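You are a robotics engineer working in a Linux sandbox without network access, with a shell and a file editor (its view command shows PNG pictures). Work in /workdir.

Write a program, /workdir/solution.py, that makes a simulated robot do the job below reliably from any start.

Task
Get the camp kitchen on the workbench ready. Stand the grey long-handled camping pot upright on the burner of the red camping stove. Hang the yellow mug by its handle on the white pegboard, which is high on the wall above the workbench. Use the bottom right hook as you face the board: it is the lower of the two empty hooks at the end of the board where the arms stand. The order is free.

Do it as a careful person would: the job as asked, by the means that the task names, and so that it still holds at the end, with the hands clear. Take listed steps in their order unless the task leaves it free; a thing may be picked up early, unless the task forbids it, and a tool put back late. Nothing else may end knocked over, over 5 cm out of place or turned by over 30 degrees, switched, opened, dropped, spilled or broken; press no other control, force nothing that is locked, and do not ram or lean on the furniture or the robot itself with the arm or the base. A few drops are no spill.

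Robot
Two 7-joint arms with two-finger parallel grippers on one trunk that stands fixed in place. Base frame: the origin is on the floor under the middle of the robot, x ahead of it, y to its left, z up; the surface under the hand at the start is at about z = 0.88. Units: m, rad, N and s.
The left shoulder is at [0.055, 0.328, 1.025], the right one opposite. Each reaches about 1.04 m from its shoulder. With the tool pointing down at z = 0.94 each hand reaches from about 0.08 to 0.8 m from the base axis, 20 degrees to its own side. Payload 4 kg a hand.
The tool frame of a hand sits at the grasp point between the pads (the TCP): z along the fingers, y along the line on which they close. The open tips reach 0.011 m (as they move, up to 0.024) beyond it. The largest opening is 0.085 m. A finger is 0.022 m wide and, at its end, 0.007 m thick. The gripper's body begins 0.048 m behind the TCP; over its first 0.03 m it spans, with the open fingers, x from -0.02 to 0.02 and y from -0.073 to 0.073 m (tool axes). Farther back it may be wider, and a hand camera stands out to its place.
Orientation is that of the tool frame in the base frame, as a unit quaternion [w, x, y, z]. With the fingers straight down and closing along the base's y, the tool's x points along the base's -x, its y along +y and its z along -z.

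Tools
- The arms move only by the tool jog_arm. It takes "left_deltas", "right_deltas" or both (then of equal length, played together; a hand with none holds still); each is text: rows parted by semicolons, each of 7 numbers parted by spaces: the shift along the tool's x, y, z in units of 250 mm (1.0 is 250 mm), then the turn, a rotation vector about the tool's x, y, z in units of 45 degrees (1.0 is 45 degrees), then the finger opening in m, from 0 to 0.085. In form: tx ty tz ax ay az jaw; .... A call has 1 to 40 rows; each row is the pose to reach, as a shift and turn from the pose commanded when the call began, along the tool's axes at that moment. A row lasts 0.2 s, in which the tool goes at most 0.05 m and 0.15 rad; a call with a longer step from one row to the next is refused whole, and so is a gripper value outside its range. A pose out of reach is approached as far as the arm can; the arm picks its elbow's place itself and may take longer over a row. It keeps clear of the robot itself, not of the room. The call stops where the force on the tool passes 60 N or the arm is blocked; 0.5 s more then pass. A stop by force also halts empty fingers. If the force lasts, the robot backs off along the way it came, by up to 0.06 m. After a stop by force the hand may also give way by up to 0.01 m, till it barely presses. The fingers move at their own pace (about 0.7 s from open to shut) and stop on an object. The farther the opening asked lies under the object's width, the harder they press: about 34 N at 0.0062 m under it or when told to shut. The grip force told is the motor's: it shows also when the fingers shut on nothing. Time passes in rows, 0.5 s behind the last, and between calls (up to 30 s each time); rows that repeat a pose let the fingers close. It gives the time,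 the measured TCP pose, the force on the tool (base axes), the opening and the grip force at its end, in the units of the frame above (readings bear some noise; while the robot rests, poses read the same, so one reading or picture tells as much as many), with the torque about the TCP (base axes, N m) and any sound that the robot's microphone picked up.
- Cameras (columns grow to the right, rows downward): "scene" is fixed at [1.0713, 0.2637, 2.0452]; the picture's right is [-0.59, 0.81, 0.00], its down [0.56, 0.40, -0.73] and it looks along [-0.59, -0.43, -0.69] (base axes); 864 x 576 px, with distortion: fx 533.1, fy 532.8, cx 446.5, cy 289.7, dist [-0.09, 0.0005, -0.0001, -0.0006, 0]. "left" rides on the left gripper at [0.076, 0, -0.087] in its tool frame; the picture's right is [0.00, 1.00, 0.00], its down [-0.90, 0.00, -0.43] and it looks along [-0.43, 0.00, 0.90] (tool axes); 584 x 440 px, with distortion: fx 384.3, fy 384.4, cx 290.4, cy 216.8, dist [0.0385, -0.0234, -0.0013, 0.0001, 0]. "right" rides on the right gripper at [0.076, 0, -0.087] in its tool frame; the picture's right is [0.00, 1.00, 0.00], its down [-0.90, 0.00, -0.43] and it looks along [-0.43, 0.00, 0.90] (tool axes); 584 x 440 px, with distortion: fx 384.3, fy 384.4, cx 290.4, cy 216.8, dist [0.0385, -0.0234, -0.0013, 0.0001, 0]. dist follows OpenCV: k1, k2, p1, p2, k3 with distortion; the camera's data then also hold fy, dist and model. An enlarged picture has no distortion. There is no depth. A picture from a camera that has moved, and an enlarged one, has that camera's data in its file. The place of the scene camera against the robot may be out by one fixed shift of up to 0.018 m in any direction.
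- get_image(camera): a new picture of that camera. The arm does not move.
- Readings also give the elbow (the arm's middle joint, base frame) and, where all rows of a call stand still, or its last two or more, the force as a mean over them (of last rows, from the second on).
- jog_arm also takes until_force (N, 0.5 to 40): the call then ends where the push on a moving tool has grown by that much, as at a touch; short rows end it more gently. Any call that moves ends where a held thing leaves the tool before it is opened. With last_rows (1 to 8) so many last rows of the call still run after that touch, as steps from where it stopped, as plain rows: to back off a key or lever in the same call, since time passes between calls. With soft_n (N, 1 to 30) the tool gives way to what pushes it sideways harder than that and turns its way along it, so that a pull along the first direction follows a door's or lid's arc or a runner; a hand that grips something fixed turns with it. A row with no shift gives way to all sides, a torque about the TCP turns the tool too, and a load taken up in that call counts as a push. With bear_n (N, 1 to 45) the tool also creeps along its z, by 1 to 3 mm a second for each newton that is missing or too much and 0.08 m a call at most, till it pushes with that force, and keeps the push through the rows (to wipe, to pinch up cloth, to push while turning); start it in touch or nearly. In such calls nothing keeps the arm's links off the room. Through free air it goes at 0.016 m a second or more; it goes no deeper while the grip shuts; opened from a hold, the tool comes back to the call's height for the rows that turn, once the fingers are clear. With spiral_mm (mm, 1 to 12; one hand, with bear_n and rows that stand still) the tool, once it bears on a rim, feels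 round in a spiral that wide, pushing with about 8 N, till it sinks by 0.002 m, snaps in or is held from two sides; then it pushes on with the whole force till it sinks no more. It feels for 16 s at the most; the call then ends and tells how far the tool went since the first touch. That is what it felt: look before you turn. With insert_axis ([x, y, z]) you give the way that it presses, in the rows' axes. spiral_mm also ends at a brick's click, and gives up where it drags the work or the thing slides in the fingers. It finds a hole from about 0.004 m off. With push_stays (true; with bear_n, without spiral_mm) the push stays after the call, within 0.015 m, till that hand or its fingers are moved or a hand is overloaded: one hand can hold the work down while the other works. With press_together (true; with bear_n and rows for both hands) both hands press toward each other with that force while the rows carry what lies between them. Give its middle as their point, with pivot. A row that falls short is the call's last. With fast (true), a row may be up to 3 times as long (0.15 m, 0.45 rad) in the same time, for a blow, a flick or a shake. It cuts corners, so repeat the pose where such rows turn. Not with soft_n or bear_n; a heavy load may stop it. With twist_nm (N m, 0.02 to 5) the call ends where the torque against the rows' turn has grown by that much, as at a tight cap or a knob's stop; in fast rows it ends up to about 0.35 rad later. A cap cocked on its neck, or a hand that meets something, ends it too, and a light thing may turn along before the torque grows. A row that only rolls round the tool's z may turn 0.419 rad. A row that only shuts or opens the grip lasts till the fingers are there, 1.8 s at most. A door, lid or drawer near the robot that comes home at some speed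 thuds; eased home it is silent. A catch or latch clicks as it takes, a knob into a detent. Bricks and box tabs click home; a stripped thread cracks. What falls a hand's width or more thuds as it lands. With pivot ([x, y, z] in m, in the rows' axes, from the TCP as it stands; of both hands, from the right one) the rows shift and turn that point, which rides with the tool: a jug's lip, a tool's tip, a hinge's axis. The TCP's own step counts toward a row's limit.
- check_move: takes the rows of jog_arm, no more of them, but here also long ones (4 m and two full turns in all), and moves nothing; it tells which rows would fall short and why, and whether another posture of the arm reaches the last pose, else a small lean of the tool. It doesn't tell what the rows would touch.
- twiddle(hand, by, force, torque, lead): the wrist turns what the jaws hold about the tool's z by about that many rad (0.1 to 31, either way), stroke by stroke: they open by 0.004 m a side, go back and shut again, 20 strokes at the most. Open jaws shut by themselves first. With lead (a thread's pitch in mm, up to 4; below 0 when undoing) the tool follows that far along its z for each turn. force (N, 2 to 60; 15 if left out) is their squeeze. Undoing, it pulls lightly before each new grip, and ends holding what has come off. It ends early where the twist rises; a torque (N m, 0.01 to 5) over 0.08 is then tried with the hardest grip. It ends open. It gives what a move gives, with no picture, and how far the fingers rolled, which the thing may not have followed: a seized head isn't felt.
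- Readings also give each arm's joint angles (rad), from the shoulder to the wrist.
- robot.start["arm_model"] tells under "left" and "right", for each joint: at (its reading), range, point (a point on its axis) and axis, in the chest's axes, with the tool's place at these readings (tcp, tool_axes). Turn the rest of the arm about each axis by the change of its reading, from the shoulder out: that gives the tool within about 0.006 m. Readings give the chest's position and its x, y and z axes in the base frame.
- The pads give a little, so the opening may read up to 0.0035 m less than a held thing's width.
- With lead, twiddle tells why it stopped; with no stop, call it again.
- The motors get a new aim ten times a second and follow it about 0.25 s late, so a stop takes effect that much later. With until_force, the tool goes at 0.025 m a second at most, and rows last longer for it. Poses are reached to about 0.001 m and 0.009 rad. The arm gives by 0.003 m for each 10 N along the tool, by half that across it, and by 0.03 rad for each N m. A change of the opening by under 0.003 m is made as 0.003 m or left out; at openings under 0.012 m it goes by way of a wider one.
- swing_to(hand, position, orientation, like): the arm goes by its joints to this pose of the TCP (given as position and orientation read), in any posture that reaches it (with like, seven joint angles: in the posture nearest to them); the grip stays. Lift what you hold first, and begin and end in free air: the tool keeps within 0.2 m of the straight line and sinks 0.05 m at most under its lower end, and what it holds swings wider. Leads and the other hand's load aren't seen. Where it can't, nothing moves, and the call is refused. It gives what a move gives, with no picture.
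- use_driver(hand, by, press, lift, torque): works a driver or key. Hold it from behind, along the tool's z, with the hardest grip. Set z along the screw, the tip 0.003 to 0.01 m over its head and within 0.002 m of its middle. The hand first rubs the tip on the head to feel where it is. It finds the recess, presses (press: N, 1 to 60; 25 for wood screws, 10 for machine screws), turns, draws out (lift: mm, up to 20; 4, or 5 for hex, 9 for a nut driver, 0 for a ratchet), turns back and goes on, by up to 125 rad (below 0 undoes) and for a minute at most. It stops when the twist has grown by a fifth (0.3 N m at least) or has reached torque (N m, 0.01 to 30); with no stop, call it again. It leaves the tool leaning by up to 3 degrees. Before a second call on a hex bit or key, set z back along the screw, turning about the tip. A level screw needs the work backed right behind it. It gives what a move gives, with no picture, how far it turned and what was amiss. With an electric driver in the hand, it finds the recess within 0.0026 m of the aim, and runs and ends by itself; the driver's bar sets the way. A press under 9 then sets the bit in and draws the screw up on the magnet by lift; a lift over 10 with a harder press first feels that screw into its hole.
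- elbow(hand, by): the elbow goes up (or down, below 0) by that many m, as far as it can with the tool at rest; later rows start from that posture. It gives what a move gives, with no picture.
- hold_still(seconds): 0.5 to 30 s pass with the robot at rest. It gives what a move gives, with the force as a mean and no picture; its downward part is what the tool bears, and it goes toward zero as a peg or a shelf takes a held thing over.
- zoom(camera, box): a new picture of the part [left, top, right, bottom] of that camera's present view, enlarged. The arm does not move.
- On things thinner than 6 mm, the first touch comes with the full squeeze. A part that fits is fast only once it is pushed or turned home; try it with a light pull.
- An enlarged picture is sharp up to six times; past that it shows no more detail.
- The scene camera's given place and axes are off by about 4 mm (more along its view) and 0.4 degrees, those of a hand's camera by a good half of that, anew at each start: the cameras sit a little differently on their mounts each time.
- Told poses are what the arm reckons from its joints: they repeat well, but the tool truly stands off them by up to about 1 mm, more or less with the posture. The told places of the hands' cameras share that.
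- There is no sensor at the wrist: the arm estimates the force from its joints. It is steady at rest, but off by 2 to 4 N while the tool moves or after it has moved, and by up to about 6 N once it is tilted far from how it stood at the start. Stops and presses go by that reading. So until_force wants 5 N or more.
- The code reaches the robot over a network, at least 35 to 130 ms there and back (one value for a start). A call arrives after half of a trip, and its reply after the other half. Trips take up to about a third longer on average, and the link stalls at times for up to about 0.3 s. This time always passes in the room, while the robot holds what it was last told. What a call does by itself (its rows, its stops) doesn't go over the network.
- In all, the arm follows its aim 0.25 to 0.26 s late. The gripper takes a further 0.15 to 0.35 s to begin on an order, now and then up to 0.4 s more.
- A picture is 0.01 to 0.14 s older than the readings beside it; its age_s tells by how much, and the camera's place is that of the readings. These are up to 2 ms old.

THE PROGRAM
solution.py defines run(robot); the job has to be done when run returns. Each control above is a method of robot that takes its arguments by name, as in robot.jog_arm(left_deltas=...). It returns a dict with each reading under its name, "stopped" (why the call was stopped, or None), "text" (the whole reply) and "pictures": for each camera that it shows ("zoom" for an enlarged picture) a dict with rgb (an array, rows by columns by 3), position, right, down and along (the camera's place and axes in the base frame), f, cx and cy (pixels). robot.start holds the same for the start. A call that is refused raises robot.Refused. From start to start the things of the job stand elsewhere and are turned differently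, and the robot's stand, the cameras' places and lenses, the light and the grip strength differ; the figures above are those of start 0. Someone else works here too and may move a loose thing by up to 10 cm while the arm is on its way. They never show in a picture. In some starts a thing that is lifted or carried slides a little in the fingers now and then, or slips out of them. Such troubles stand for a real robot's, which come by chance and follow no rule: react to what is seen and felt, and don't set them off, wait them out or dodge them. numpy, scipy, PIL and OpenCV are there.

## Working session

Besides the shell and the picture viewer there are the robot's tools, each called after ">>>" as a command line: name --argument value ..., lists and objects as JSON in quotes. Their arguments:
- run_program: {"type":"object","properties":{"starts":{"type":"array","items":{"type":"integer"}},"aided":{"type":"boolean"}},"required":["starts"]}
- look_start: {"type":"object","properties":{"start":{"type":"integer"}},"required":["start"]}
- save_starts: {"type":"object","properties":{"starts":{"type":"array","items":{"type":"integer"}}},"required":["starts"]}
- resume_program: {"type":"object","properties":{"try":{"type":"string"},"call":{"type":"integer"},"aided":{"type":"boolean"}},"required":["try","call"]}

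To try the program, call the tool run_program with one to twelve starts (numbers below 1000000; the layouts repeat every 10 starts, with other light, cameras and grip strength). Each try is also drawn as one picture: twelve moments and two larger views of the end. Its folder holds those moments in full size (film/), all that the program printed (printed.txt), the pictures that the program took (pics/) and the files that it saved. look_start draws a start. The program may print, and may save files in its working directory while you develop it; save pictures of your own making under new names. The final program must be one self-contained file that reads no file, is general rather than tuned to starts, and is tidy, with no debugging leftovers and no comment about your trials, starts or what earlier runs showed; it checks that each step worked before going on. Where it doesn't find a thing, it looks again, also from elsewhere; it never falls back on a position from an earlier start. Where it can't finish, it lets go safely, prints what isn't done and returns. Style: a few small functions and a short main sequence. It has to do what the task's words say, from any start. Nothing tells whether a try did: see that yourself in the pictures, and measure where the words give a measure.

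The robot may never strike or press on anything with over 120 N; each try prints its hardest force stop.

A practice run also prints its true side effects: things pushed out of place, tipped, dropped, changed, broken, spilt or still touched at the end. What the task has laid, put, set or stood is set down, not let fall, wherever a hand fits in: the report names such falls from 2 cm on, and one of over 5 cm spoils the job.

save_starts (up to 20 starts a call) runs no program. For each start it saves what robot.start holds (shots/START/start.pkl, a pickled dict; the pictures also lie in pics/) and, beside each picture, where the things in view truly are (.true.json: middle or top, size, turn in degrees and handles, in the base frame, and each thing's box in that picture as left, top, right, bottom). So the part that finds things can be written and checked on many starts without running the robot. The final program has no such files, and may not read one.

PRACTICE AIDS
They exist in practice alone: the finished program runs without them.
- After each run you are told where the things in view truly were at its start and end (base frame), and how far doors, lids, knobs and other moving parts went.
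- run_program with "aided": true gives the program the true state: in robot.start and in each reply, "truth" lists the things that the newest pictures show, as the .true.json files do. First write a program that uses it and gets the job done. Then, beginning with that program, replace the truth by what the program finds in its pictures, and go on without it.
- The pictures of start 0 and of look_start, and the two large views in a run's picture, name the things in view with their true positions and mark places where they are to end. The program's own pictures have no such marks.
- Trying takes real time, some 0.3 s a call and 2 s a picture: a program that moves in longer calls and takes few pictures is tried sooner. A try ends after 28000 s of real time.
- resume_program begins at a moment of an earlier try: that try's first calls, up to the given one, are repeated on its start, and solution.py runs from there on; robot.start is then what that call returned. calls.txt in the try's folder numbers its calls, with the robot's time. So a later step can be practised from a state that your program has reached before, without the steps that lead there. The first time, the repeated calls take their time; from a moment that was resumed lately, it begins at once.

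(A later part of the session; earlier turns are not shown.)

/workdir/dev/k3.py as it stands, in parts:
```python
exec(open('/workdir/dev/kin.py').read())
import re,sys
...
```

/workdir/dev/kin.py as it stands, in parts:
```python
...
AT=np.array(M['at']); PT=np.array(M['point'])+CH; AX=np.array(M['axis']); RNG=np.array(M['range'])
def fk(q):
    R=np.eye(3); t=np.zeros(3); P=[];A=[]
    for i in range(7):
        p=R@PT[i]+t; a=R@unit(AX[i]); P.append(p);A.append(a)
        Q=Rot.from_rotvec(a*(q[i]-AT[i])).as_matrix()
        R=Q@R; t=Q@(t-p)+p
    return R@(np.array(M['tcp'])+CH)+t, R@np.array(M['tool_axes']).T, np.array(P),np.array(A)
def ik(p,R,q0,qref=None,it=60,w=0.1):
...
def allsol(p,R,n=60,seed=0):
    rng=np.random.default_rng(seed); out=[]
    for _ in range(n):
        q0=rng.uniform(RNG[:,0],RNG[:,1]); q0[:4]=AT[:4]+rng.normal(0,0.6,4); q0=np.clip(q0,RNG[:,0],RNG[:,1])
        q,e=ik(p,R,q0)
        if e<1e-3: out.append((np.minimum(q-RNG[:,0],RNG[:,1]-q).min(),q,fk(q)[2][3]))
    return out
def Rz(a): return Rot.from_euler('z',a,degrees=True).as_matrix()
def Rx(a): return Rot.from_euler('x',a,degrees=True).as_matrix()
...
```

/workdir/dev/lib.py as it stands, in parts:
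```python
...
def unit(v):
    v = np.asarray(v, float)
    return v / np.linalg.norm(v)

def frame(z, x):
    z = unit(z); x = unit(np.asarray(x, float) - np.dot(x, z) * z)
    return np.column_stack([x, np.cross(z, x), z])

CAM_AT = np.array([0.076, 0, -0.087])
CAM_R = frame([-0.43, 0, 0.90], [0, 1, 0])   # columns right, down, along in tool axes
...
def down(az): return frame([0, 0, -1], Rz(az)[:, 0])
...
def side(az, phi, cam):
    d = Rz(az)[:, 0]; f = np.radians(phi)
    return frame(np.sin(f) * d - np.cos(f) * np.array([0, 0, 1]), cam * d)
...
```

View /workdir/dev/m1.png

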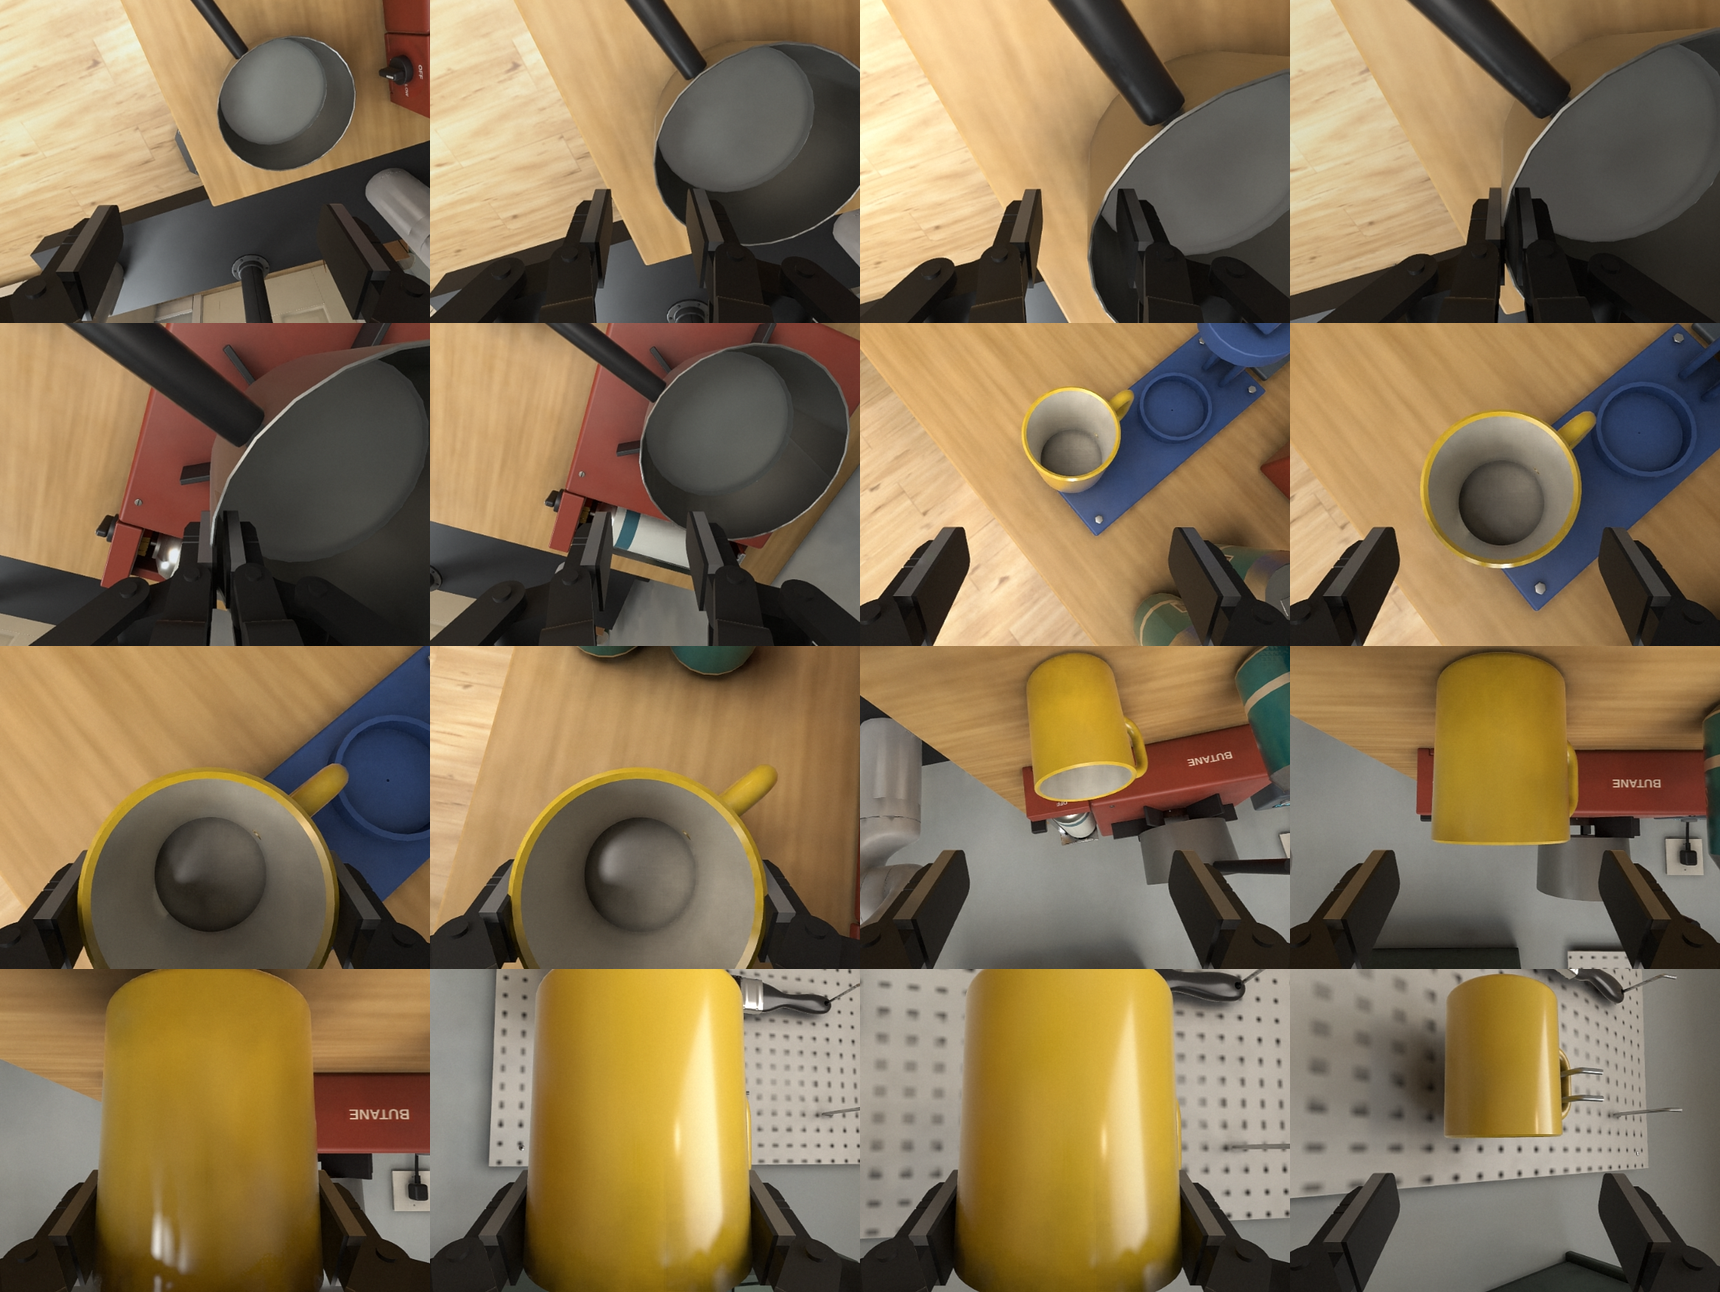

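```bash
cd /workdir; cat > dev/fake.py <<'EOF'
exec(open('/workdir/dev/kin.py').read())
def boxd(P,lo,hi):
    d=np.maximum(np.maximum(np.array(lo)-P,P-np.array(hi)),0); return np.linalg.norm(d,axis=-1)
def segd(P,a,b):
    a=np.array(a);b=np.array(b);t=np.clip((P-a)@(b-a)/((b-a)@(b-a)),0,1); return np.linalg.norm(P-a-t[:,None]*(b-a),axis=-1)
def cyld(P,c,r,z0,z1):
    return np.hypot(np.maximum(np.linalg.norm(P[:,:2]-np.array(c)[:2],axis=1)-r,0),np.maximum(np.maximum(z0-P[:,2],P[:,2]-z1),0))
class Fake:
    def __init__(s,off=(0,0,0)):
        s.q=AT.copy(); s.off=np.array(off,float); s.jaw=0.085; s.pot=None; s.mug=None; s.worst={}; s.verbose=True
    def spheres(s):
        x,Q,P,A=fk(s.q); out=[]
        for n,a,b,r in (('upper',P[1],P[3],0.055),('fore',P[3],P[5],0.05),('wrist',P[5],x-0.11*Q[:,2],0.048)):
            out.append((n,a+np.linspace(0,1,12)[:,None]*(b-a),r))
        out.append(('cam',x+np.array([[0.076,y,-0.10] for y in (-0.025,0,0.025)])@Q.T,0.018))
        out.append(('body',x+np.array([[0,y,z] for y in (-0.055,0,0.055) for z in (-0.06,-0.09)])@Q.T,0.022))
        out.append(('tips',x+np.array([[0,y*(s.jaw/2+0.007),z] for y in (-1,1) for z in (0.005,-0.025)])@Q.T,0.011))
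        if s.mug is not None: out.append(('mug',x+s.mug@Q.T,0.04))
        return out
    def clear(s):
        out={}
        for n,P,r in s.spheres():
            W=P-s.off
            D={'cabinet':boxd(W,(0.0,-0.7,1.24),(0.45,-0.485,1.68)),'board':boxd(W,(0.57,-0.7,1.3),(1.6,-0.625,2.1)),'wall':W[:,1]+0.64,
               'shelf':boxd(W,(0.73,-0.7,1.34),(1.3,-0.53,1.38)),'lever':segd(W,(0.73,-0.33,1.0),(0.705,-0.315,1.50))-0.017,
               'ram':boxd(W,(0.72,-0.33,0.88),(0.83,-0.22,1.275)),'can1':cyld(W,(0.58,-0.16),0.033,0.88,1.002),'can2':cyld(W,(0.58,-0.08),0.033,0.88,1.002),
               'stove':boxd(W,(0.305,-0.54,0.88),(0.635,-0.265,0.983)),'mast':segd(P,(-0.055,0.01,0.7),(-0.055,0.01,1.45))-0.025,
               'hooks':np.minimum(segd(W,(0.632,-0.62,1.553),(0.632,-0.534,1.56))-0.013,segd(W,(0.632,-0.62,1.75),(0.632,-0.53,1.76)))}
            if n!='mug': D['bench']=boxd(W,(0.235,-0.62,0.8),(2,0,0.88))
            if s.pot is not None: D['pot']=cyld(P,s.pot,0.07,s.pot[2],s.pot[2]+0.086)
            for k,d in D.items(): out[n+'/'+k]=d.min()-r
        return out
    def pose(s): return fk(s.q)[:2]
    def note(s,lo):
        for k,d in s.clear().items(): lo[k]=min(lo.get(k,9),d)
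        lo['~limit']=min(lo.get('~limit',9),np.minimum(s.q-RNG[:,0],RNG[:,1]-s.q).min())
    def report(s,tag,lo,e=0):
        lim=lo.pop('~limit')
        bad=sorted((d,k) for k,d in lo.items() if d<0.04)
        if s.verbose: print('%-10s'%tag,'q',np.round(s.q,2),'elbow',np.round(fk(s.q)[2][3],2),'lim %.2f'%lim,'ERR %.3f'%e if e>0.002 else '',' '.join('%s %.3f'%(k,d) for d,k in bad))
        for k,d in lo.items():
            if d<s.worst.get(k,(9,))[0]: s.worst[k]=(d,tag)
        if e>s.worst.get('err',(0,))[0]: s.worst['err']=(e,tag)
        if lim<s.worst.get('lim',(9,))[0]: s.worst['lim']=(lim,tag)
    def go(s,p,R=None,tag='',jaw=None):
        p0,R0=s.pose(); p=np.array(p,float)
        if jaw is not None: s.jaw=jaw
        if R is None: R=R0
        r=Rot.from_matrix(R0.T@R).as_rotvec(); n=int(max(2,np.linalg.norm(p-p0)/0.02,np.linalg.norm(r)/0.06)); lo={}; em=0
        for k in range(1,n+1):
            s.q,e=ik(p0+(p-p0)*k/n,R0@Rot.from_rotvec(r*k/n).as_matrix(),s.q,it=25); s.note(lo); em=max(em,e)
        s.report(tag,lo,em)
    def elbow(s,by):
        p,R=s.pose(); z=fk(s.q)[2][3][2]+by; lo={}; s.note(lo)
        for _ in range(200):
            x,Q,P,A=fk(s.q); J=np.vstack([np.cross(A,x-P).T,0.3*A.T]); nv=np.linalg.svd(J)[2][-1]
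            g=(fk(s.q+0.01*nv)[2][3][2]-P[3][2])/0.01; d=z-P[3][2]
            if abs(d)<0.003 or abs(g)<1e-3: break
            s.q,e=ik(p,R,s.q+nv*np.clip(d/g,-0.05,0.05)); s.note(lo)
        s.report('elbow',lo)
EOF
cat > dev/f1.py <<'EOF'
exec(open('/workdir/dev/fake.py').read())
import sys
print(RNG.T)
def job(off,ez,verbose=True):
    a=Fake(off); a.verbose=verbose; off=a.off
    def low():
        z=fk(a.q)[2][3][2]
        if z>ez+0.03: a.elbow(ez-z)
    hook=np.array([0.632,-0.571,1.553])+off; burner=np.array([0.515,-0.41,0.983])+off
    tip=hook+[0,0.037,0.0167]; pot=np.array([0.374,-0.138,0.88])+off; mug=np.array([0.78,-0.1195,0.888])+off
    low()
    a.go([0.38,-0.25,1.17],down(270)); a.go([0.42,-0.2,1.17],down(340)); low()
    g=pot+Rz(70)[:,0]*0.069+[0,0,0.07]
    a.go(g+[0,0,0.08],down(-20),'pot pre',jaw=0.035); a.go(g,tag='pot'); a.go(g+[0,0,0.14])
    g2=burner+Rz(110)[:,0]*0.069+[0,0,0.07]
    a.go(g2+[0,0,0.035],down(20),'over'); a.go(g2); a.go(g2+[0,0,0.1]); a.pot=burner; low()
    gp=np.array([0,0,0.075]); R=side(-40,35,1); g=mug+gp
    a.go([0.55,-0.15,1.18],R,jaw=0.085); a.go(g-0.16*R[:,2],tag='mug hi'); a.go(g,tag='mug'); a.mug=np.array([[0,0,0],[0,0,-0.035]])@R
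    a.go(g+[-0.05,0,0.15]); o=pot+[0.025,0,0]; g=o+gp
    a.go(g+[0,0,0.15],Rz(50)@R,'carry'); a.go(g,tag='set'); a.mug=None
    a.go(g-0.08*a.pose()[1][:,2]); low()
    gR=side(-50,60,-1); R=Rz(-40)@gR
    a.go(g+[0,0.02,0.13],down(50),'turn'); a.go(g-0.14*R[:,2]+[0,0,0.03],R,'mug2 hi'); a.go(g,tag='mug2'); a.mug=np.array([[0,0,0],[0,0,-0.035]])@R
    a.go(g+[0,0,0.12])
    def at(y,z,gam):
        Rm=Rx(gam)@frame([-1,0,0],[0,0,1])
        return tip+[0,y,z]+Rm@(gp-[0.0718,0,0.050]),Rm@gR
    p,R=at(0.05,0.03,30)
    a.go([0.55,-0.33+off[1]/2,1.40],R,'way'); a.go(p,R,'pre')
    for w in [(0.02,0.026,30),(-0.003,0.017,30),(-0.022,-0.001,30),(-0.032,-0.008,0)]: a.go(*at(*w),tag='thread')
    a.mug=None; p,R=a.pose(); a.go(p-0.1*R[:,2])
    return a
job((0,0,0),1.28)
job((0.05,-0.1,0),1.28)
EOF
python3 dev/f1.py
```

```text
[[-3.054 -2.199 -3.054  0.035 -3.054 -2.042 -3.054]
 [ 3.054  2.199  3.054  2.531  3.054  2.042  3.054]]
elbow      q [-2.24 -0.83 -0.93  1.57 -0.72  2.02 -2.01] elbow [ 0.25 -0.08  1.31] lim 0.02  
           q [-1.85 -0.53 -1.24  1.4  -0.53  1.89 -1.09] elbow [ 0.11 -0.12  1.38] lim 0.03  
           q [-1.97 -0.41 -1.73  1.25 -0.41  1.81 -0.22] elbow [ 0.12 -0.17  1.41] lim 0.16  
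elbow      q [-1.99 -0.69 -1.25  1.25 -0.73  2.02  0.11] elbow [ 0.16 -0.08  1.35] lim 0.02  
pot pre    q [-1.73 -0.96 -1.27  1.53 -0.95  1.84 -0.04] elbow [0.11 0.02 1.26] lim 0.05  
pot        q [-1.72 -1.07 -1.34  1.7  -1.04  1.71  0.03] elbow [0.11 0.04 1.22] lim 0.25  
           q [-1.76 -0.88 -1.24  1.38 -0.9   1.95 -0.1 ] elbow [ 0.11 -0.01  1.29] lim 0.09  
over       q [-2.43 -0.65 -1.62  1.36 -0.65  1.71  1.04] elbow [ 0.25 -0.15  1.36] lim 0.12  
           q [-2.41 -0.68 -1.63  1.45 -0.68  1.63  1.07] elbow [ 0.25 -0.14  1.35] lim 0.37  
           q [-2.49 -0.6  -1.62  1.15 -0.64  1.89  0.98] elbow [ 0.25 -0.17  1.37] lim 0.15  
elbow      q [-2.5  -0.75 -1.35  1.15 -0.83  2.02  1.13] elbow [ 0.29 -0.15  1.33] lim 0.02  
           q [-1.99 -1.13 -0.79  1.15 -1.12  1.85 -0.28] elbow [0.21 0.02 1.2 ] lim 0.04  
mug hi     q [-2.34 -1.18 -1.01  0.42 -1.38  1.79 -0.86] elbow [ 0.33 -0.04  1.18] lim 0.20  
mug        q [-2.39 -1.4  -1.07  0.65 -1.45  1.56 -0.73] elbow [ 0.36 -0.04  1.09] lim 0.28  
           q [-2.4  -1.16 -1.02  0.48 -1.38  1.77 -0.73] elbow [ 0.34 -0.06  1.19] lim 0.27  
carry      q [-1.51 -1.07 -0.66  1.99 -1.15  1.66  0.87] elbow [0.03 0.04 1.22] lim 0.31  upper/mast 0.008 fore/mast 0.016 mug/can1 0.032 mug/can2 0.034
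set        q [-1.54 -1.29 -0.88  2.35 -1.41  1.52  1.06] elbow [0.04 0.07 1.14] lim 0.18  upper/mast 0.008 fore/mast 0.017
           q [-1.41 -1.19 -0.65  2.28 -1.16  1.57  0.99] elbow [-0.01  0.05  1.18] lim 0.19  upper/mast -0.029 fore/mast -0.012
turn       q [-1.79 -0.86 -1.21  1.47 -0.85  1.91  1.25] elbow [ 0.12 -0.01  1.29] lim 0.13  upper/mast -0.023 fore/mast -0.010
mug2 hi    q [-1.92 -1.14 -2.19  0.57  0.11  2.02  1.19] elbow [0.18 0.04 1.2 ] lim 0.02 ERR 0.104 
mug2       q [-1.62 -0.95 -2.12  1.55  0.13  1.37  1.05] elbow [0.06 0.02 1.26] lim 0.12  upper/mast 0.037
           q [-1.6  -0.79 -2.04  1.4   0.25  1.59  1.17] elbow [ 0.05 -0.03  1.32] lim 0.45  upper/mast 0.032 fore/mast 0.037
way        q [-1.7  -0.87 -1.35  1.49  0.7   0.81  0.25] elbow [ 0.09 -0.    1.29] lim 0.48  upper/mast 0.007 fore/mast 0.012
pre        q [-2.09 -0.61 -1.52  1.09  0.69  0.78  0.53] elbow [ 0.17 -0.11  1.37] lim 0.96  mug/hooks 0.036
thread     q [-2.12 -0.59 -1.51  1.14  0.7   0.71  0.51] elbow [ 0.18 -0.12  1.37] lim 0.93  mug/hooks 0.010
thread     q [-2.14 -0.58 -1.5   1.19  0.71  0.64  0.48] elbow [ 0.18 -0.12  1.37] lim 0.91  mug/hooks -0.004 tips/hooks 0.022
thread     q [-2.15 -0.6  -1.47  1.26  0.73  0.56  0.43] elbow [ 0.18 -0.12  1.37] lim 0.90  mug/hooks -0.002 tips/hooks 0.005
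thread     q [-2.61 -1.33 -0.81  1.68  0.52 -0.4   0.01] elbow [ 0.41 -0.12  1.12] lim 0.44  tips/hooks 0.004 mug/hooks 0.004 tips/board 0.013 mug/board 0.019 tips/wall 0.028 wrist/cabinet 0.029 mug/wall 0.034
           q [-2.42 -1.46 -0.76  1.94  0.54 -0.43  0.03] elbow [ 0.37 -0.05  1.07] lim 0.48  tips/board 0.026 wrist/cabinet 0.029 tips/hooks 0.029
elbow      q [-2.24 -0.83 -0.93  1.57 -0.72  2.02 -2.01] elbow [ 0.25 -0.08  1.31] lim 0.02  
           q [-1.85 -0.53 -1.24  1.4  -0.53  1.89 -1.09] elbow [ 0.11 -0.12  1.38] lim 0.03  
           q [-1.97 -0.41 -1.73  1.25 -0.41  1.81 -0.22] elbow [ 0.12 -0.17  1.41] lim 0.16  
elbow      q [-1.99 -0.69 -1.25  1.25 -0.73  2.02  0.11] elbow [ 0.16 -0.08  1.35] lim 0.02  
pot pre    q [-1.97 -0.89 -1.34  1.55 -0.88  1.76  0.18] elbow [ 0.18 -0.02  1.29] lim 0.06  
pot        q [-1.96 -0.99 -1.42  1.72 -0.97  1.61  0.25] elbow [0.19 0.   1.25] lim 0.33  
           q [-1.99 -0.81 -1.32  1.4  -0.83  1.88  0.11] elbow [ 0.18 -0.04  1.31] lim 0.17  
over       q [-2.81 -0.72 -1.76  1.13 -0.73  1.78  1.15] elbow [ 0.32 -0.23  1.34] lim 0.19  
           q [-2.78 -0.75 -1.76  1.23 -0.74  1.69  1.19] elbow [ 0.33 -0.22  1.33] lim 0.26  
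           q [-2.9  -0.69 -1.78  0.89 -0.74  1.96  1.08] elbow [ 0.32 -0.25  1.35] lim 0.08  
elbow      q [-2.89 -0.75 -1.62  0.89 -0.85  2.02  1.14] elbow [ 0.34 -0.25  1.33] lim 0.02  
           q [-1.94 -1.07 -0.92  1.15 -1.    1.75 -0.33] elbow [0.19 0.02 1.22] lim 0.06  
mug hi     q [-2.46 -1.16 -1.18  0.52 -1.25  1.66 -0.67] elbow [ 0.35 -0.08  1.19] lim 0.30  
mug        q [-2.56 -1.35 -1.25  0.61 -1.34  1.44 -0.62] elbow [ 0.4  -0.09  1.11] lim 0.42  
           q [-2.57 -1.12 -1.21  0.47 -1.27  1.65 -0.61] elbow [ 0.38 -0.12  1.2 ] lim 0.39  
carry      q [-1.67 -0.81 -0.83  2.   -1.11  1.44  1.09] elbow [ 0.08 -0.02  1.31] lim 0.44  mug/can1 0.032 mug/can2 0.034
set        q [-1.79 -0.91 -1.15  2.36 -1.45  1.22  1.43] elbow [ 0.13 -0.    1.28] lim 0.17  
           q [-1.6  -0.84 -0.83  2.31 -1.17  1.29  1.3 ] elbow [ 0.06 -0.01  1.3 ] lim 0.17  upper/mast 0.038
turn       q [-2.03 -0.71 -1.43  1.45 -0.71  1.76  1.36] elbow [ 0.17 -0.08  1.34] lim 0.27  
mug2 hi    q [-1.84 -1.23 -1.57  0.98 -0.21  1.92  1.58] elbow [0.15 0.06 1.16] lim 0.12  
mug2       q [-1.79 -1.32 -1.61  1.5  -0.27  1.44  1.62] elbow [0.14 0.07 1.12] lim 0.20  
           q [-1.8  -1.15 -1.5   1.37 -0.13  1.58  1.73] elbow [0.14 0.05 1.19] lim 0.46  
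way        q [-1.92 -1.18 -0.9   1.59 -0.33  0.58  1.05] elbow [0.19 0.04 1.18] lim 0.49  
pre        q [-2.48 -0.83 -1.17  0.99 -0.36  0.6   1.14] elbow [ 0.3  -0.13  1.3 ] lim 0.57  mug/hooks 0.036
thread     q [-2.52 -0.81 -1.21  1.02 -0.38  0.54  1.17] elbow [ 0.31 -0.14  1.31] lim 0.53  mug/hooks 0.010
thread     q [-2.55 -0.81 -1.25  1.05 -0.39  0.48  1.19] elbow [ 0.31 -0.15  1.31] lim 0.50  mug/hooks -0.004 tips/hooks 0.022
thread     q [-2.57 -0.81 -1.28  1.12 -0.4   0.41  1.2 ] elbow [ 0.31 -0.15  1.31] lim 0.49  mug/hooks -0.002 tips/hooks 0.005
thread     q [-2.74 -1.03 -1.31  1.46 -0.41 -0.4   1.22] elbow [ 0.39 -0.18  1.24] lim 0.32  tips/hooks 0.004 mug/hooks 0.004 tips/board 0.013 mug/board 0.019 tips/wall 0.028 wrist/cabinet 0.029 mug/wall 0.034
           q [-2.51 -1.1  -1.25  1.78 -0.42 -0.52  1.22] elbow [ 0.36 -0.1   1.21] lim 0.36  tips/board 0.026 wrist/cabinet 0.029 tips/hooks 0.029
```

```bash
cd /workdir; cat >> dev/fake.py <<'EOF'
    def swivel(s):
        x,Q,P,A=fk(s.q); u=unit(P[5]-P[1]); up=unit(np.array([0,0,1])-u*u[2]); e=P[3]-P[1]
        return np.degrees(np.arctan2(e@np.cross(up,u),e@up))
    def swing(s,p,R,like,tag='swing',mode=0):
        p0=s.pose()[0]
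        q,e=ik(np.array(p,float),R,like,it=100) if mode==0 else ik(np.array(p,float),R,ik(np.array(p,float),R,like,qref=np.array(like),it=100)[0])
        q0=s.q.copy(); lo={}; dev=0; sink=0
        for t in np.linspace(0,1,25):
            s.q=q0+(q-q0)*t; s.note(lo); x=s.pose()[0]; dev=max(dev,segd(x[None],p0,np.array(p)+1e-6)[0]); sink=max(sink,min(p0[2],p[2])-x[2])
        s.report(tag,lo,e)
        if s.verbose: print('           dev %.3f sink %.3f swivel %.0f'%(dev,sink,s.swivel()))
EOF
cat > dev/f2.py <<'EOF'
exec(open('/workdir/dev/fake.py').read())
# feasible swivel ranges for the key poses
def sweep(a,p,R,q0):
    out=[]
    q,e=ik(np.array(p,float),R,q0,it=200)
    if e>1e-3:
        sol=allsol(np.array(p,float),R,30); sol=[s for s in sol if s[1][1]<0]
        if not sol: return []
        q=sol[0][1]
    for sg in (1,-1):
        a.q=q.copy(); prev=None
        for _ in range(60):
            x,Q,P,A=fk(a.q); J=np.vstack([np.cross(A,x-P).T,0.3*A.T]); nv=np.linalg.svd(J)[2][-1]
            if prev is None: nv*=sg
            elif nv@prev<0: nv=-nv
            prev=nv
            a.q,e=ik(np.array(p,float),R,a.q+0.08*nv)
            c=a.clear(); m=min(d for k,d in c.items() if k.split('/')[0] in('upper','fore'))
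            lim=np.minimum(a.q-RNG[:,0],RNG[:,1]-a.q).min()
            if lim<0.03 or e>1e-3: break
            out.append((a.swivel(),m,lim,a.q.copy()))
    return sorted(out,key=lambda t:t[0])
for off in ((0,0,0),(0.05,-0.1,0)):
    a=Fake(off); off=a.off
    hook=np.array([0.632,-0.571,1.553])+off; burner=np.array([0.515,-0.41,0.983])+off
    tip=hook+[0,0.037,0.0167]; pot=np.array([0.374,-0.138,0.88])+off; mug=np.array([0.78,-0.1195,0.888])+off
    gp=np.array([0,0,0.075]); gR=side(-50,60,-1); o=pot+[0.03,0,0]
    def at(y,z,gam):
        Rm=Rx(gam)@frame([-1,0,0],[0,0,1])
        return tip+[0,y,z]+Rm@(gp-[0.0718,0,0.050]),Rm@gR
    R1=side(-40,35,1);R2=side(10,35,1);R3=Rz(-40)@gR
    for n,(p,R) in {'home':([0.42,-0.2,1.17],down(340)),'pot':(pot+[0.02,0.065,0.07],down(-20)),'burner':(burner+[-0.02,0.065,0.07],down(20)),'mughi':(mug+gp-0.16*R1[:,2],R1),'mug':(mug+gp,R1),
        'spot hi':(o+gp+[0,0,0.15],R2),'spot':(o+gp,R2),'spot back':(o+gp-0.08*R2[:,2],R2),'mug2 hi':(o+gp-0.10*R3[:,2]+[0,0,0.02],R3),'mug2':(o+gp,R3),'pre':at(0.05,0.03,30),'in':at(-0.032,-0.008,0)}.items():
        S=sweep(a,p,R,AT)
        good=[s for s in S if s[1]>0.04 and s[2]>0.1]
        if not good: print(n,'none',len(S)); continue
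        b=min(good,key=lambda s:abs(s[0]-20))
        print('%-10s swivel %.0f..%.0f'%(n,good[0][0],good[-1][0]),'at %.0f'%b[0],np.round(b[3],2),'clear %.2f'%b[1])
EOF
python3 dev/f2.py
```

```text
home       swivel 6..57 at 19 [-2.2  -0.25 -2.24  1.25 -0.2   1.73 -0.44] clear 0.15
pot        swivel 6..97 at 20 [-2.02 -0.45 -2.4   1.72 -0.33  1.11 -0.63] clear 0.17
burner     swivel 11..84 at 19 [-2.74 -0.37 -2.42  1.45 -0.25  1.41  0.67] clear 0.10
mughi      swivel 12..149 at 21 [-2.46 -0.92 -2.77  0.43  0.27  1.57 -1.15] clear 0.15
mug        swivel 11..163 at 19 [-2.57 -1.02 -2.79  0.66  0.26  1.22 -1.18] clear 0.13
spot hi    swivel -2..121 at 20 [-0.37 -0.26 -0.84  1.98 -0.01  0.76 -0.33] clear 0.12
spot       swivel 3..114 at 20 [-1.26 -0.26 -1.74  2.33 -0.21  0.19 -0.19] clear 0.15
spot back  swivel 0..131 at 20 [-0.24 -0.27 -0.85  2.27  0.14  0.5  -0.59] clear 0.11
mug2 hi none 0
mug2       swivel 10..118 at 21 [-2.02 -0.91 -2.69  1.33  0.39  1.71  0.78] clear 0.16
pre        swivel -179..177 at 20 [-2.38 -0.32 -2.42  1.1   1.42  1.13  0.27] clear 0.15
in         swivel 105..111 at 105 [-2.53 -1.22 -0.95  1.68 -2.94  0.34 -2.67] clear 0.07
home       swivel 6..57 at 19 [-2.2  -0.25 -2.24  1.25 -0.2   1.73 -0.44] clear 0.21
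pot        swivel 7..97 at 19 [-2.31 -0.42 -2.44  1.74 -0.3   1.09 -0.38] clear 0.22
burner     swivel 31..79 at 31 [-2.95 -0.57 -2.27  1.22 -0.43  1.54  0.96] clear 0.10
mughi      swivel 13..158 at 19 [-2.63 -0.88 -2.79  0.54  0.25  1.43 -1.02] clear 0.21
mug        swivel -177..180 at 21 [-2.74 -1.04 -2.76  0.63  0.18  1.15 -1.01] clear 0.17
spot hi    swivel -31..108 at 20 [-0.8  -0.27 -0.79  1.99 -0.41  0.76  0.36] clear 0.18
spot       swivel 3..111 at 20 [-1.7  -0.26 -1.68  2.35 -1.21  0.34  1.18] clear 0.17
spot back  swivel -20..112 at 20 [-0.7  -0.29 -0.72  2.31 -0.55  0.5   0.52] clear 0.19
mug2 hi    swivel 11..114 at 19 [-2.14 -0.86 -2.72  1.16  0.5   1.84  0.92] clear 0.19
mug2       swivel 9..141 at 21 [-2.17 -0.84 -2.65  1.5   0.5   1.5   0.85] clear 0.19
pre        swivel 9..166 at 20 [-2.73 -0.38 -2.52  1.    1.34  0.9   0.29] clear 0.21
in         swivel 108..110 at 108 [-2.84 -1.27 -0.98  1.46 -2.95  0.35 -2.88] clear 0.07
```

```bash
cd /workdir; cat >> dev/fake.py <<'EOF'
    def tuck(s,sw=45):
        x,Q,P,A=fk(s.q); SH=np.array([0.055,-0.328,1.025])
        axis=unit(x-0.3*Q[:,2]-SH); arm=P[3]-SH; out=arm-(arm@axis)*axis; up=unit(np.array([0,0,1])-axis*axis[2])
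        by=np.linalg.norm(out)*np.cos(np.radians(sw))*up[2]-out[2]
        if abs(by)>0.025:
            if s.verbose: print('   tuck %.0f by %.3f'%(s.swivel(),by),end=' ')
            s.elbow(by)
EOF
cat > dev/f3.py <<'EOF'
exec(open('/workdir/dev/fake.py').read())
import sys
x,Q,P,A=fk(AT); print('wrist back',(x-P[5])@Q, P[1])
def view(T,R,d): return np.array(T)-R@(CAM_AT+d*CAM_R[:,2])
def job(off,yaw=-30,sw=45,verbose=True):
    a=Fake(off); a.verbose=verbose; off=a.off
    T=lambda: a.tuck(sw)
    hook=np.array([0.632,-0.571,1.553])+off; burner=np.array([0.515,-0.41,0.983])+off
    tip=hook+[0,0.037,0.0167]; pot=np.array([0.374,-0.138,0.88])+off; mug=np.array([0.78,-0.1195,0.888])+off
    a.go([0.40,-0.25,1.15],down(270)); a.go([0.45,-0.2,1.15],down(350)); T()
    a.go(view(burner,down(20),0.25),down(20),'burner view')
    a.go(view(pot+[0,0,0.086],down(-20),0.28),down(-20),'pot view'); T()
    g=pot+Rz(70)[:,0]*0.069+[0,0,0.07]
    a.go(g+[0,0,0.08],down(-20),'pot pre',jaw=0.035); a.go(g,tag='pot'); a.go(g+[0,0,0.14])
    g2=burner+Rz(110)[:,0]*0.069+[0,0,0.07]
    a.go(g2+[0,0,0.035],down(20),'over'); a.go(g2); a.go(g2+[0,0,0.1]); a.pot=burner
    gp=np.array([0,0,0.075]); gR=side(-50,60,-1)
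    def at(y,z,gam):
        Rm=Rx(gam)@frame([-1,0,0],[0,0,1])
        return tip+[0,y,z]+Rm@(gp-[0.0718,0,0.050]),Rm@gR
    a.jaw=0.085
    a.go([0.5,-0.2,1.2],side(-50,40,-1)@np.eye(3) if 0 else Rz(yaw)@gR,'up'); T()
    a.go([0.52,-0.27,1.40],at(0,0,20)[1],'survey0'); T()
    a.go([0.50,-0.30,1.58],at(0,0,40)[1],'survey1'); T()
    a.go([0.58,-0.30,1.58],Rz(-15)@at(0,0,40)[1],'survey2'); T()
    for gam in (45,0):
        R=at(0,0,gam)[1]; a.go(view(hook,R,0.22),R,'fine%d'%gam); print(a.pose()[0])
    a.go([0.52,-0.27,1.40],at(0,0,20)[1],'survey0'); T()
    R=side(-40,35,1); g=mug+gp
    a.go([0.55,-0.15,1.18],R,jaw=0.085); T(); a.go(g-0.16*R[:,2],tag='mug hi'); a.go(g,tag='mug'); a.mug=np.array([[0,0,0],[0,0,-0.035]])@R
    a.go(g+[-0.05,0,0.16]); o=pot+[0.035,-0.03,0]; g=o+gp; R2=Rz(yaw+90)@R
    a.go(g+[0.1,0,0.16],R2,'carry');T(); a.go(g+[0,0,0.16],R2,'carry'); T(); a.go(g,tag='set'); a.mug=None
    a.go(g-0.06*a.pose()[1][:,2])
    R=Rz(yaw)@gR
    a.go(g+[0,0.02,0.13],down(yaw+90),'turn'); T(); a.go(g-0.09*R[:,2]+[0,0,0.03],R,'mug2 hi'); a.go(g-0.07*R[:,2]); a.go(g,tag='mug2'); a.mug=np.array([[0,0,0],[0,0,-0.035]])@R
    a.go(g+[0,0,0.14]); T()
    p,R=at(0.05,0.03,30)
    a.go([0.55,-0.33+off[1]/2,1.40],R,'way'); T(); a.go(p,R,'pre'); T()
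    for w in [(0.02,0.026,30),(-0.003,0.017,30),(-0.022,-0.001,30),(-0.032,-0.008,0)]: a.go(*at(*w),tag='thread')
    a.mug=None; p,R=a.pose(); a.go(p-0.1*R[:,2])
    return a
job((0,0,0))
job((0.05,-0.1,0))
EOF
python3 dev/f3.py
```

```text
wrist back [-0.    0.    0.31] [ 0.055 -0.328  1.025]
           q [-1.98 -0.23 -1.87  1.41 -0.22  1.66 -1.49] elbow [ 0.09 -0.23  1.43] lim 0.38  
           q [-2.28 -0.32 -2.25  1.24 -0.25  1.69 -0.2 ] elbow [ 0.14 -0.21  1.42] lim 0.35  
   tuck 23 by -0.032 elbow      q [-2.07 -0.5  -1.72  1.23 -0.51  1.8   0.03] elbow [ 0.15 -0.14  1.39] lim 0.24  
burner view q [-2.8  -0.6  -2.02  1.04 -0.55  1.78  0.93] elbow [ 0.28 -0.24  1.37] lim 0.25  
pot view   q [-1.85 -0.52 -1.62  1.33 -0.53  1.75 -0.23] elbow [ 0.11 -0.12  1.39] lim 0.28  
pot pre    q [-1.71 -0.66 -1.66  1.53 -0.66  1.54 -0.31] elbow [ 0.08 -0.07  1.35] lim 0.33  
pot        q [-1.73 -0.75 -1.74  1.7  -0.76  1.36 -0.23] elbow [ 0.09 -0.04  1.33] lim 0.56  
           q [-1.72 -0.61 -1.64  1.38 -0.61  1.69 -0.37] elbow [ 0.09 -0.08  1.37] lim 0.35  
over       q [-2.5  -0.49 -1.94  1.36 -0.45  1.59  0.85] elbow [ 0.21 -0.2   1.39] lim 0.37  
           q [-2.49 -0.51 -1.95  1.45 -0.47  1.49  0.88] elbow [ 0.22 -0.19  1.39] lim 0.50  
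           q [-2.56 -0.47 -1.95  1.15 -0.44  1.79  0.82] elbow [ 0.21 -0.21  1.4 ] lim 0.26  
up         q [-1.97 -0.77 -2.08  0.98  0.4   1.79  1.58] elbow [ 0.16 -0.05  1.32] lim 0.11  
survey0    q [-1.59 -0.96 -1.37  1.56  0.88  0.88  0.15] elbow [0.06 0.02 1.26] lim 0.29  upper/mast 0.014 fore/mast 0.019
   tuck 75 by 0.096 elbow      q [-1.62 -0.64 -1.83  1.56  1.32  1.25 -0.09] elbow [ 0.06 -0.07  1.36] lim 0.79  upper/mast 0.028 fore/mast 0.033
survey1    q [-1.92 -0.47 -1.97  0.67  0.97  1.49  0.63] elbow [ 0.11 -0.14  1.4 ] lim 0.55  
survey2    q [-2.95 -0.96 -2.33  0.05  0.9   2.02  1.46] elbow [ 0.4  -0.25  1.26] lim 0.02 ERR 0.412 wrist/lever 0.015 cam/lever 0.034
fine45     q [-2.48 -0.37 -2.33  0.7   0.92  1.23  0.61] elbow [ 0.17 -0.22  1.41] lim 0.05  wrist/lever 0.023 tips/hooks 0.035
[ 0.593 -0.465  1.562]
fine0      q [-2.21 -0.43 -1.93  1.73  2.2   1.02 -0.55] elbow [ 0.16 -0.18  1.41] lim 0.65  
[ 0.593 -0.49   1.485]
survey0    q [-1.72 -0.52 -2.1   1.57  1.47  1.43 -0.13] elbow [ 0.08 -0.12  1.39] lim 0.62  
   tuck 32 by -0.029 elbow      q [-1.62 -0.64 -1.83  1.56  1.32  1.25 -0.09] elbow [ 0.06 -0.07  1.36] lim 0.62  
           q [-1.92 -0.51 -2.07  1.15  0.06  1.37 -0.99] elbow [ 0.12 -0.13  1.39] lim 0.35  
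mug hi     q [-2.38 -0.97 -2.26  0.42 -0.18  1.58 -1.04] elbow [ 0.3  -0.08  1.26] lim 0.39  
mug        q [-2.45 -1.09 -2.29  0.65 -0.23  1.23 -1.  ] elbow [ 0.34 -0.08  1.22] lim 0.45  
           q [-2.47 -0.92 -2.27  0.43 -0.19  1.57 -0.94] elbow [ 0.31 -0.11  1.28] lim 0.40  
carry      q [-2.12 -0.01 -2.39  1.81 -0.08  0.72  0.12] elbow [ 0.05 -0.32  1.45] lim 0.60  mug/can1 0.039
   tuck 3 by -0.056 elbow      q [-2.12 -0.01 -2.39  1.81 -0.08  0.72  0.12] elbow [ 0.05 -0.32  1.45] lim 0.66  
carry      q [-2.08  0.25 -2.66  2.01  0.33  0.78 -0.37] elbow [-0.01 -0.41  1.43] lim 0.40  upper/cabinet 0.019 fore/cabinet 0.024
   tuck -9 by -0.046 elbow      q [-1.1   0.54 -2.22  2.    0.93  1.14 -1.01] elbow [ 0.14 -0.53  1.39] lim 0.40  upper/cabinet -0.055 fore/cabinet -0.050
set        q [-0.81  0.33 -1.57  2.39  1.39  0.51 -1.49] elbow [ 0.14 -0.43  1.42] lim 0.14  upper/cabinet -0.055 fore/cabinet -0.050 body/stove 0.018 tips/stove 0.035
           q [-1.21  0.43 -2.11  2.36  1.1   0.73 -1.25] elbow [ 0.11 -0.5   1.41] lim 0.15  upper/cabinet -0.055 fore/cabinet -0.050 body/stove 0.031 tips/stove 0.032
turn       q [-0.38  0.7  -1.66  1.48  0.7   1.69 -0.15] elbow [ 0.3  -0.44  1.35] lim 0.23  upper/cabinet -0.055 fore/cabinet -0.050 tips/stove 0.037
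   tuck -59 by 0.034 elbow      q [-0.39  0.55 -1.46  1.48  0.55  1.59  0.01] elbow [ 0.26 -0.42  1.39] lim 0.35  upper/cabinet -0.010 fore/cabinet -0.005
mug2 hi    q [ 0.93  0.8  -0.22  1.23  0.73  2.02  0.58] elbow [ 0.24 -0.09  1.32] lim 0.02 ERR 0.003 upper/cabinet 0.022 fore/cabinet 0.027
           q [ 0.91  0.82 -0.22  1.34  0.72  1.92  0.51] elbow [ 0.25 -0.09  1.31] lim 0.07  
mug2       q [ 0.82  0.79 -0.21  1.55  0.75  1.74  0.46] elbow [ 0.27 -0.12  1.32] lim 0.18  
           q [ 0.82  0.6  -0.22  1.38  0.79  2.    0.7 ] elbow [ 0.23 -0.16  1.37] lim 0.04  
   tuck -8 by -0.059 elbow      q [ 0.78  0.61 -0.29  1.38  0.8   2.02  0.68] elbow [ 0.23 -0.17  1.37] lim 0.02  
way        q [ 0.66  0.29 -0.01  1.52  1.69  1.74 -0.13] elbow [ 0.16 -0.26  1.43] lim 0.03  
   tuck -1 by -0.056 elbow      q [ 0.09  0.41 -0.86  1.5   1.96  2.02 -0.05] elbow [ 0.22 -0.32  1.41] lim 0.02  
pre        q [-0.15  0.36 -0.82  1.09  2.    1.59  0.32] elbow [ 0.2  -0.36  1.42] lim 0.07  mug/hooks 0.036
   tuck -22 by -0.026 elbow      q [-0.31  0.5  -1.3   1.09  2.3   1.77  0.43] elbow [ 0.25 -0.4   1.4 ] lim 0.27  upper/cabinet 0.029 fore/cabinet 0.034 mug/hooks 0.036
thread     q [-0.43  0.49 -1.34  1.14  2.27  1.72  0.4 ] elbow [ 0.23 -0.42  1.4 ] lim 0.30  mug/hooks 0.010 upper/cabinet 0.010 fore/cabinet 0.015
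thread     q [-0.52  0.49 -1.37  1.19  2.25  1.69  0.36] elbow [ 0.22 -0.44  1.4 ] lim 0.34  upper/cabinet -0.006 mug/hooks -0.004 fore/cabinet -0.001 tips/hooks 0.022
thread     q [-0.61  0.49 -1.4   1.26  2.24  1.67  0.3 ] elbow [ 0.21 -0.45  1.4 ] lim 0.36  upper/cabinet -0.020 fore/cabinet -0.015 mug/hooks -0.002 tips/hooks 0.005
thread     q [-0.9   0.51 -1.24  1.68  2.69  1.54  0.07] elbow [ 0.18 -0.49  1.39] lim 0.36  upper/cabinet -0.055 fore/cabinet -0.050 tips/hooks 0.004 mug/hooks 0.004 tips/board 0.013 mug/board 0.019 tips/wall 0.028 wrist/cabinet 0.029 mug/wall 0.034
           q [-0.8   0.48 -1.26  1.94  2.62  1.84  0.01] elbow [ 0.18 -0.47  1.4 ] lim 0.20  upper/cabinet -0.055 fore/cabinet -0.050 tips/board 0.026 wrist/cabinet 0.029 tips/hooks 0.029
           q [-1.98 -0.23 -1.87  1.41 -0.22  1.66 -1.49] elbow [ 0.09 -0.23  1.43] lim 0.38  
           q [-2.28 -0.32 -2.25  1.24 -0.25  1.69 -0.2 ] elbow [ 0.14 -0.21  1.42] lim 0.35  
   tuck 23 by -0.032 elbow      q [-2.07 -0.5  -1.72  1.23 -0.51  1.8   0.03] elbow [ 0.15 -0.14  1.39] lim 0.24  
burner view q [-3.03 -0.83 -1.8   0.68 -0.92  2.    1.07] elbow [ 0.37 -0.28  1.3 ] lim 0.02 ERR 0.056 
pot view   q [-2.2  -0.75 -1.31  1.28 -0.79  1.95  0.26] elbow [ 0.22 -0.09  1.33] lim 0.06  
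   tuck 72 by 0.059 elbow      q [-2.19 -0.53 -1.69  1.28 -0.53  1.76  0.02] elbow [ 0.18 -0.15  1.39] lim 0.09  
pot pre    q [-1.96 -0.63 -1.69  1.55 -0.63  1.52 -0.07] elbow [ 0.14 -0.09  1.36] lim 0.33  
pot        q [-1.99 -0.72 -1.76  1.72 -0.73  1.33  0.02] elbow [ 0.16 -0.07  1.34] lim 0.59  
           q [-1.97 -0.58 -1.67  1.4  -0.58  1.67 -0.12] elbow [ 0.14 -0.11  1.37] lim 0.38  
over       q [-2.88 -0.62 -2.04  1.13 -0.55  1.68  1.03] elbow [ 0.3  -0.25  1.36] lim 0.17  
           q [-2.86 -0.63 -2.04  1.23 -0.56  1.59  1.06] elbow [ 0.3  -0.24  1.36] lim 0.19  
           q [-2.96 -0.6  -2.05  0.9  -0.56  1.89  0.98] elbow [ 0.3  -0.27  1.37] lim 0.09  
up         q [-1.96 -0.79 -2.04  0.98  0.37  1.78  1.6 ] elbow [ 0.16 -0.04  1.32] lim 0.13  
survey0    q [-1.6  -1.   -1.32  1.56  0.79  0.83  0.2 ] elbow [0.06 0.03 1.25] lim 0.30  upper/mast 0.012 fore/mast 0.017
   tuck 79 by 0.112 elbow      q [-1.62 -0.65 -1.81  1.56  1.31  1.24 -0.08] elbow [ 0.06 -0.07  1.36] lim 0.80  upper/mast 0.028 fore/mast 0.033
survey1    q [-1.92 -0.47 -1.95  0.67  0.96  1.49  0.63] elbow [ 0.11 -0.14  1.4 ] lim 0.55  
survey2    q [-2.94 -0.95 -2.32  0.05  0.88  2.02  1.45] elbow [ 0.4  -0.25  1.26] lim 0.02 ERR 0.408 
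fine45     q [-2.88 -0.45 -2.47  0.56  0.73  1.09  0.74] elbow [ 0.23 -0.27  1.4 ] lim 0.02 ERR 0.012 
[ 0.643 -0.565  1.562]
fine0      q [-2.54 -0.6  -1.86  1.57  2.33  0.78 -0.9 ] elbow [ 0.25 -0.18  1.37] lim 0.26  
[ 0.643 -0.59   1.485]
survey0    q [-1.63 -0.63 -1.86  1.56  1.34  1.27 -0.09] elbow [ 0.06 -0.08  1.36] lim 0.59  
           q [-1.93 -0.5  -2.1   1.15  0.08  1.37 -1.01] elbow [ 0.12 -0.13  1.39] lim 0.34  
mug hi     q [-2.52 -0.93 -2.3   0.53 -0.19  1.44 -0.89] elbow [ 0.33 -0.12  1.27] lim 0.49  
mug        q [-2.64 -1.09 -2.34  0.62 -0.24  1.17 -0.86] elbow [ 0.38 -0.13  1.21] lim 0.42  
           q [-2.66 -0.92 -2.33  0.42 -0.21  1.49 -0.8 ] elbow [ 0.35 -0.16  1.28] lim 0.39  
carry      q [-2.7  -0.09 -2.58  1.74 -0.42  0.81  0.66] elbow [ 0.09 -0.3   1.44] lim 0.36  mug/can1 0.039
   tuck 6 by -0.057 elbow      q [-2.03 -0.52 -1.4   1.73 -1.06  1.23  1.15] elbow [ 0.15 -0.13  1.39] lim 0.36  
carry      q [-1.61 -0.52 -0.94  1.95 -0.98  1.26  1.21] elbow [ 0.06 -0.12  1.39] lim 0.58  
set        q [-1.95 -0.46 -1.5   2.34 -1.37  0.84  1.7 ] elbow [ 0.12 -0.15  1.4 ] lim 0.19  body/stove 0.018 tips/stove 0.035
           q [-1.59 -0.41 -1.08  2.3  -1.12  0.91  1.5 ] elbow [ 0.05 -0.16  1.41] lim 0.21  body/stove 0.031 tips/stove 0.032
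turn       q [-2.13 -0.54 -1.7   1.44 -0.53  1.62  1.43] elbow [ 0.17 -0.14  1.38] lim 0.28  tips/stove 0.037
mug2 hi    q [-1.68 -1.08 -1.74  1.44 -0.01  1.45  1.54] elbow [0.09 0.04 1.22] lim 0.43  
           q [-1.69 -1.12 -1.77  1.53 -0.04  1.34  1.51] elbow [0.09 0.05 1.2 ] lim 0.65  
mug2       q [-1.75 -1.14 -1.79  1.69 -0.06  1.13  1.53] elbow [0.11 0.05 1.19] lim 0.77  
           q [-1.72 -0.95 -1.64  1.52  0.1   1.35  1.67] elbow [0.1  0.01 1.27] lim 0.70  
   tuck 64 by 0.062 elbow      q [-1.79 -0.75 -1.97  1.53  0.36  1.4   1.4 ] elbow [ 0.11 -0.04  1.33] lim 0.65  
way        q [-1.76 -0.91 -1.23  1.58  0.59  0.63  0.32] elbow [0.11 0.   1.28] lim 0.67  upper/mast 0.034 fore/mast 0.039
   tuck 78 by 0.098 elbow      q [-1.72 -0.58 -1.66  1.58  1.21  0.98 -0.08] elbow [ 0.08 -0.1   1.37] lim 0.95  
pre        q [-2.51 -0.49 -2.    0.99  0.97  0.73  0.41] elbow [ 0.22 -0.2   1.39] lim 0.54  mug/hooks 0.036
thread     q [-2.57 -0.48 -2.    1.02  0.96  0.67  0.39] elbow [ 0.22 -0.21  1.4 ] lim 0.49  mug/hooks 0.010
thread     q [-2.6  -0.48 -1.99  1.05  0.97  0.6   0.36] elbow [ 0.22 -0.21  1.39] lim 0.45  mug/hooks -0.004 tips/hooks 0.022
thread     q [-2.61 -0.5  -1.94  1.12  1.    0.53  0.28] elbow [ 0.23 -0.21  1.39] lim 0.44  mug/hooks -0.002 tips/hooks 0.005
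thread     q [-2.98 -1.42 -0.71  1.47  0.57 -0.46 -0.4 ] elbow [ 0.47 -0.25  1.08] lim 0.08  tips/hooks 0.004 mug/hooks 0.004 tips/board 0.013 mug/board 0.019 tips/wall 0.028 wrist/cabinet 0.029 mug/wall 0.034
           q [-2.82 -1.57 -0.65  1.79  0.56 -0.57 -0.35] elbow [ 0.46 -0.19  1.02] lim 0.11  tips/board 0.026 wrist/cabinet 0.029 tips/hooks 0.029
```

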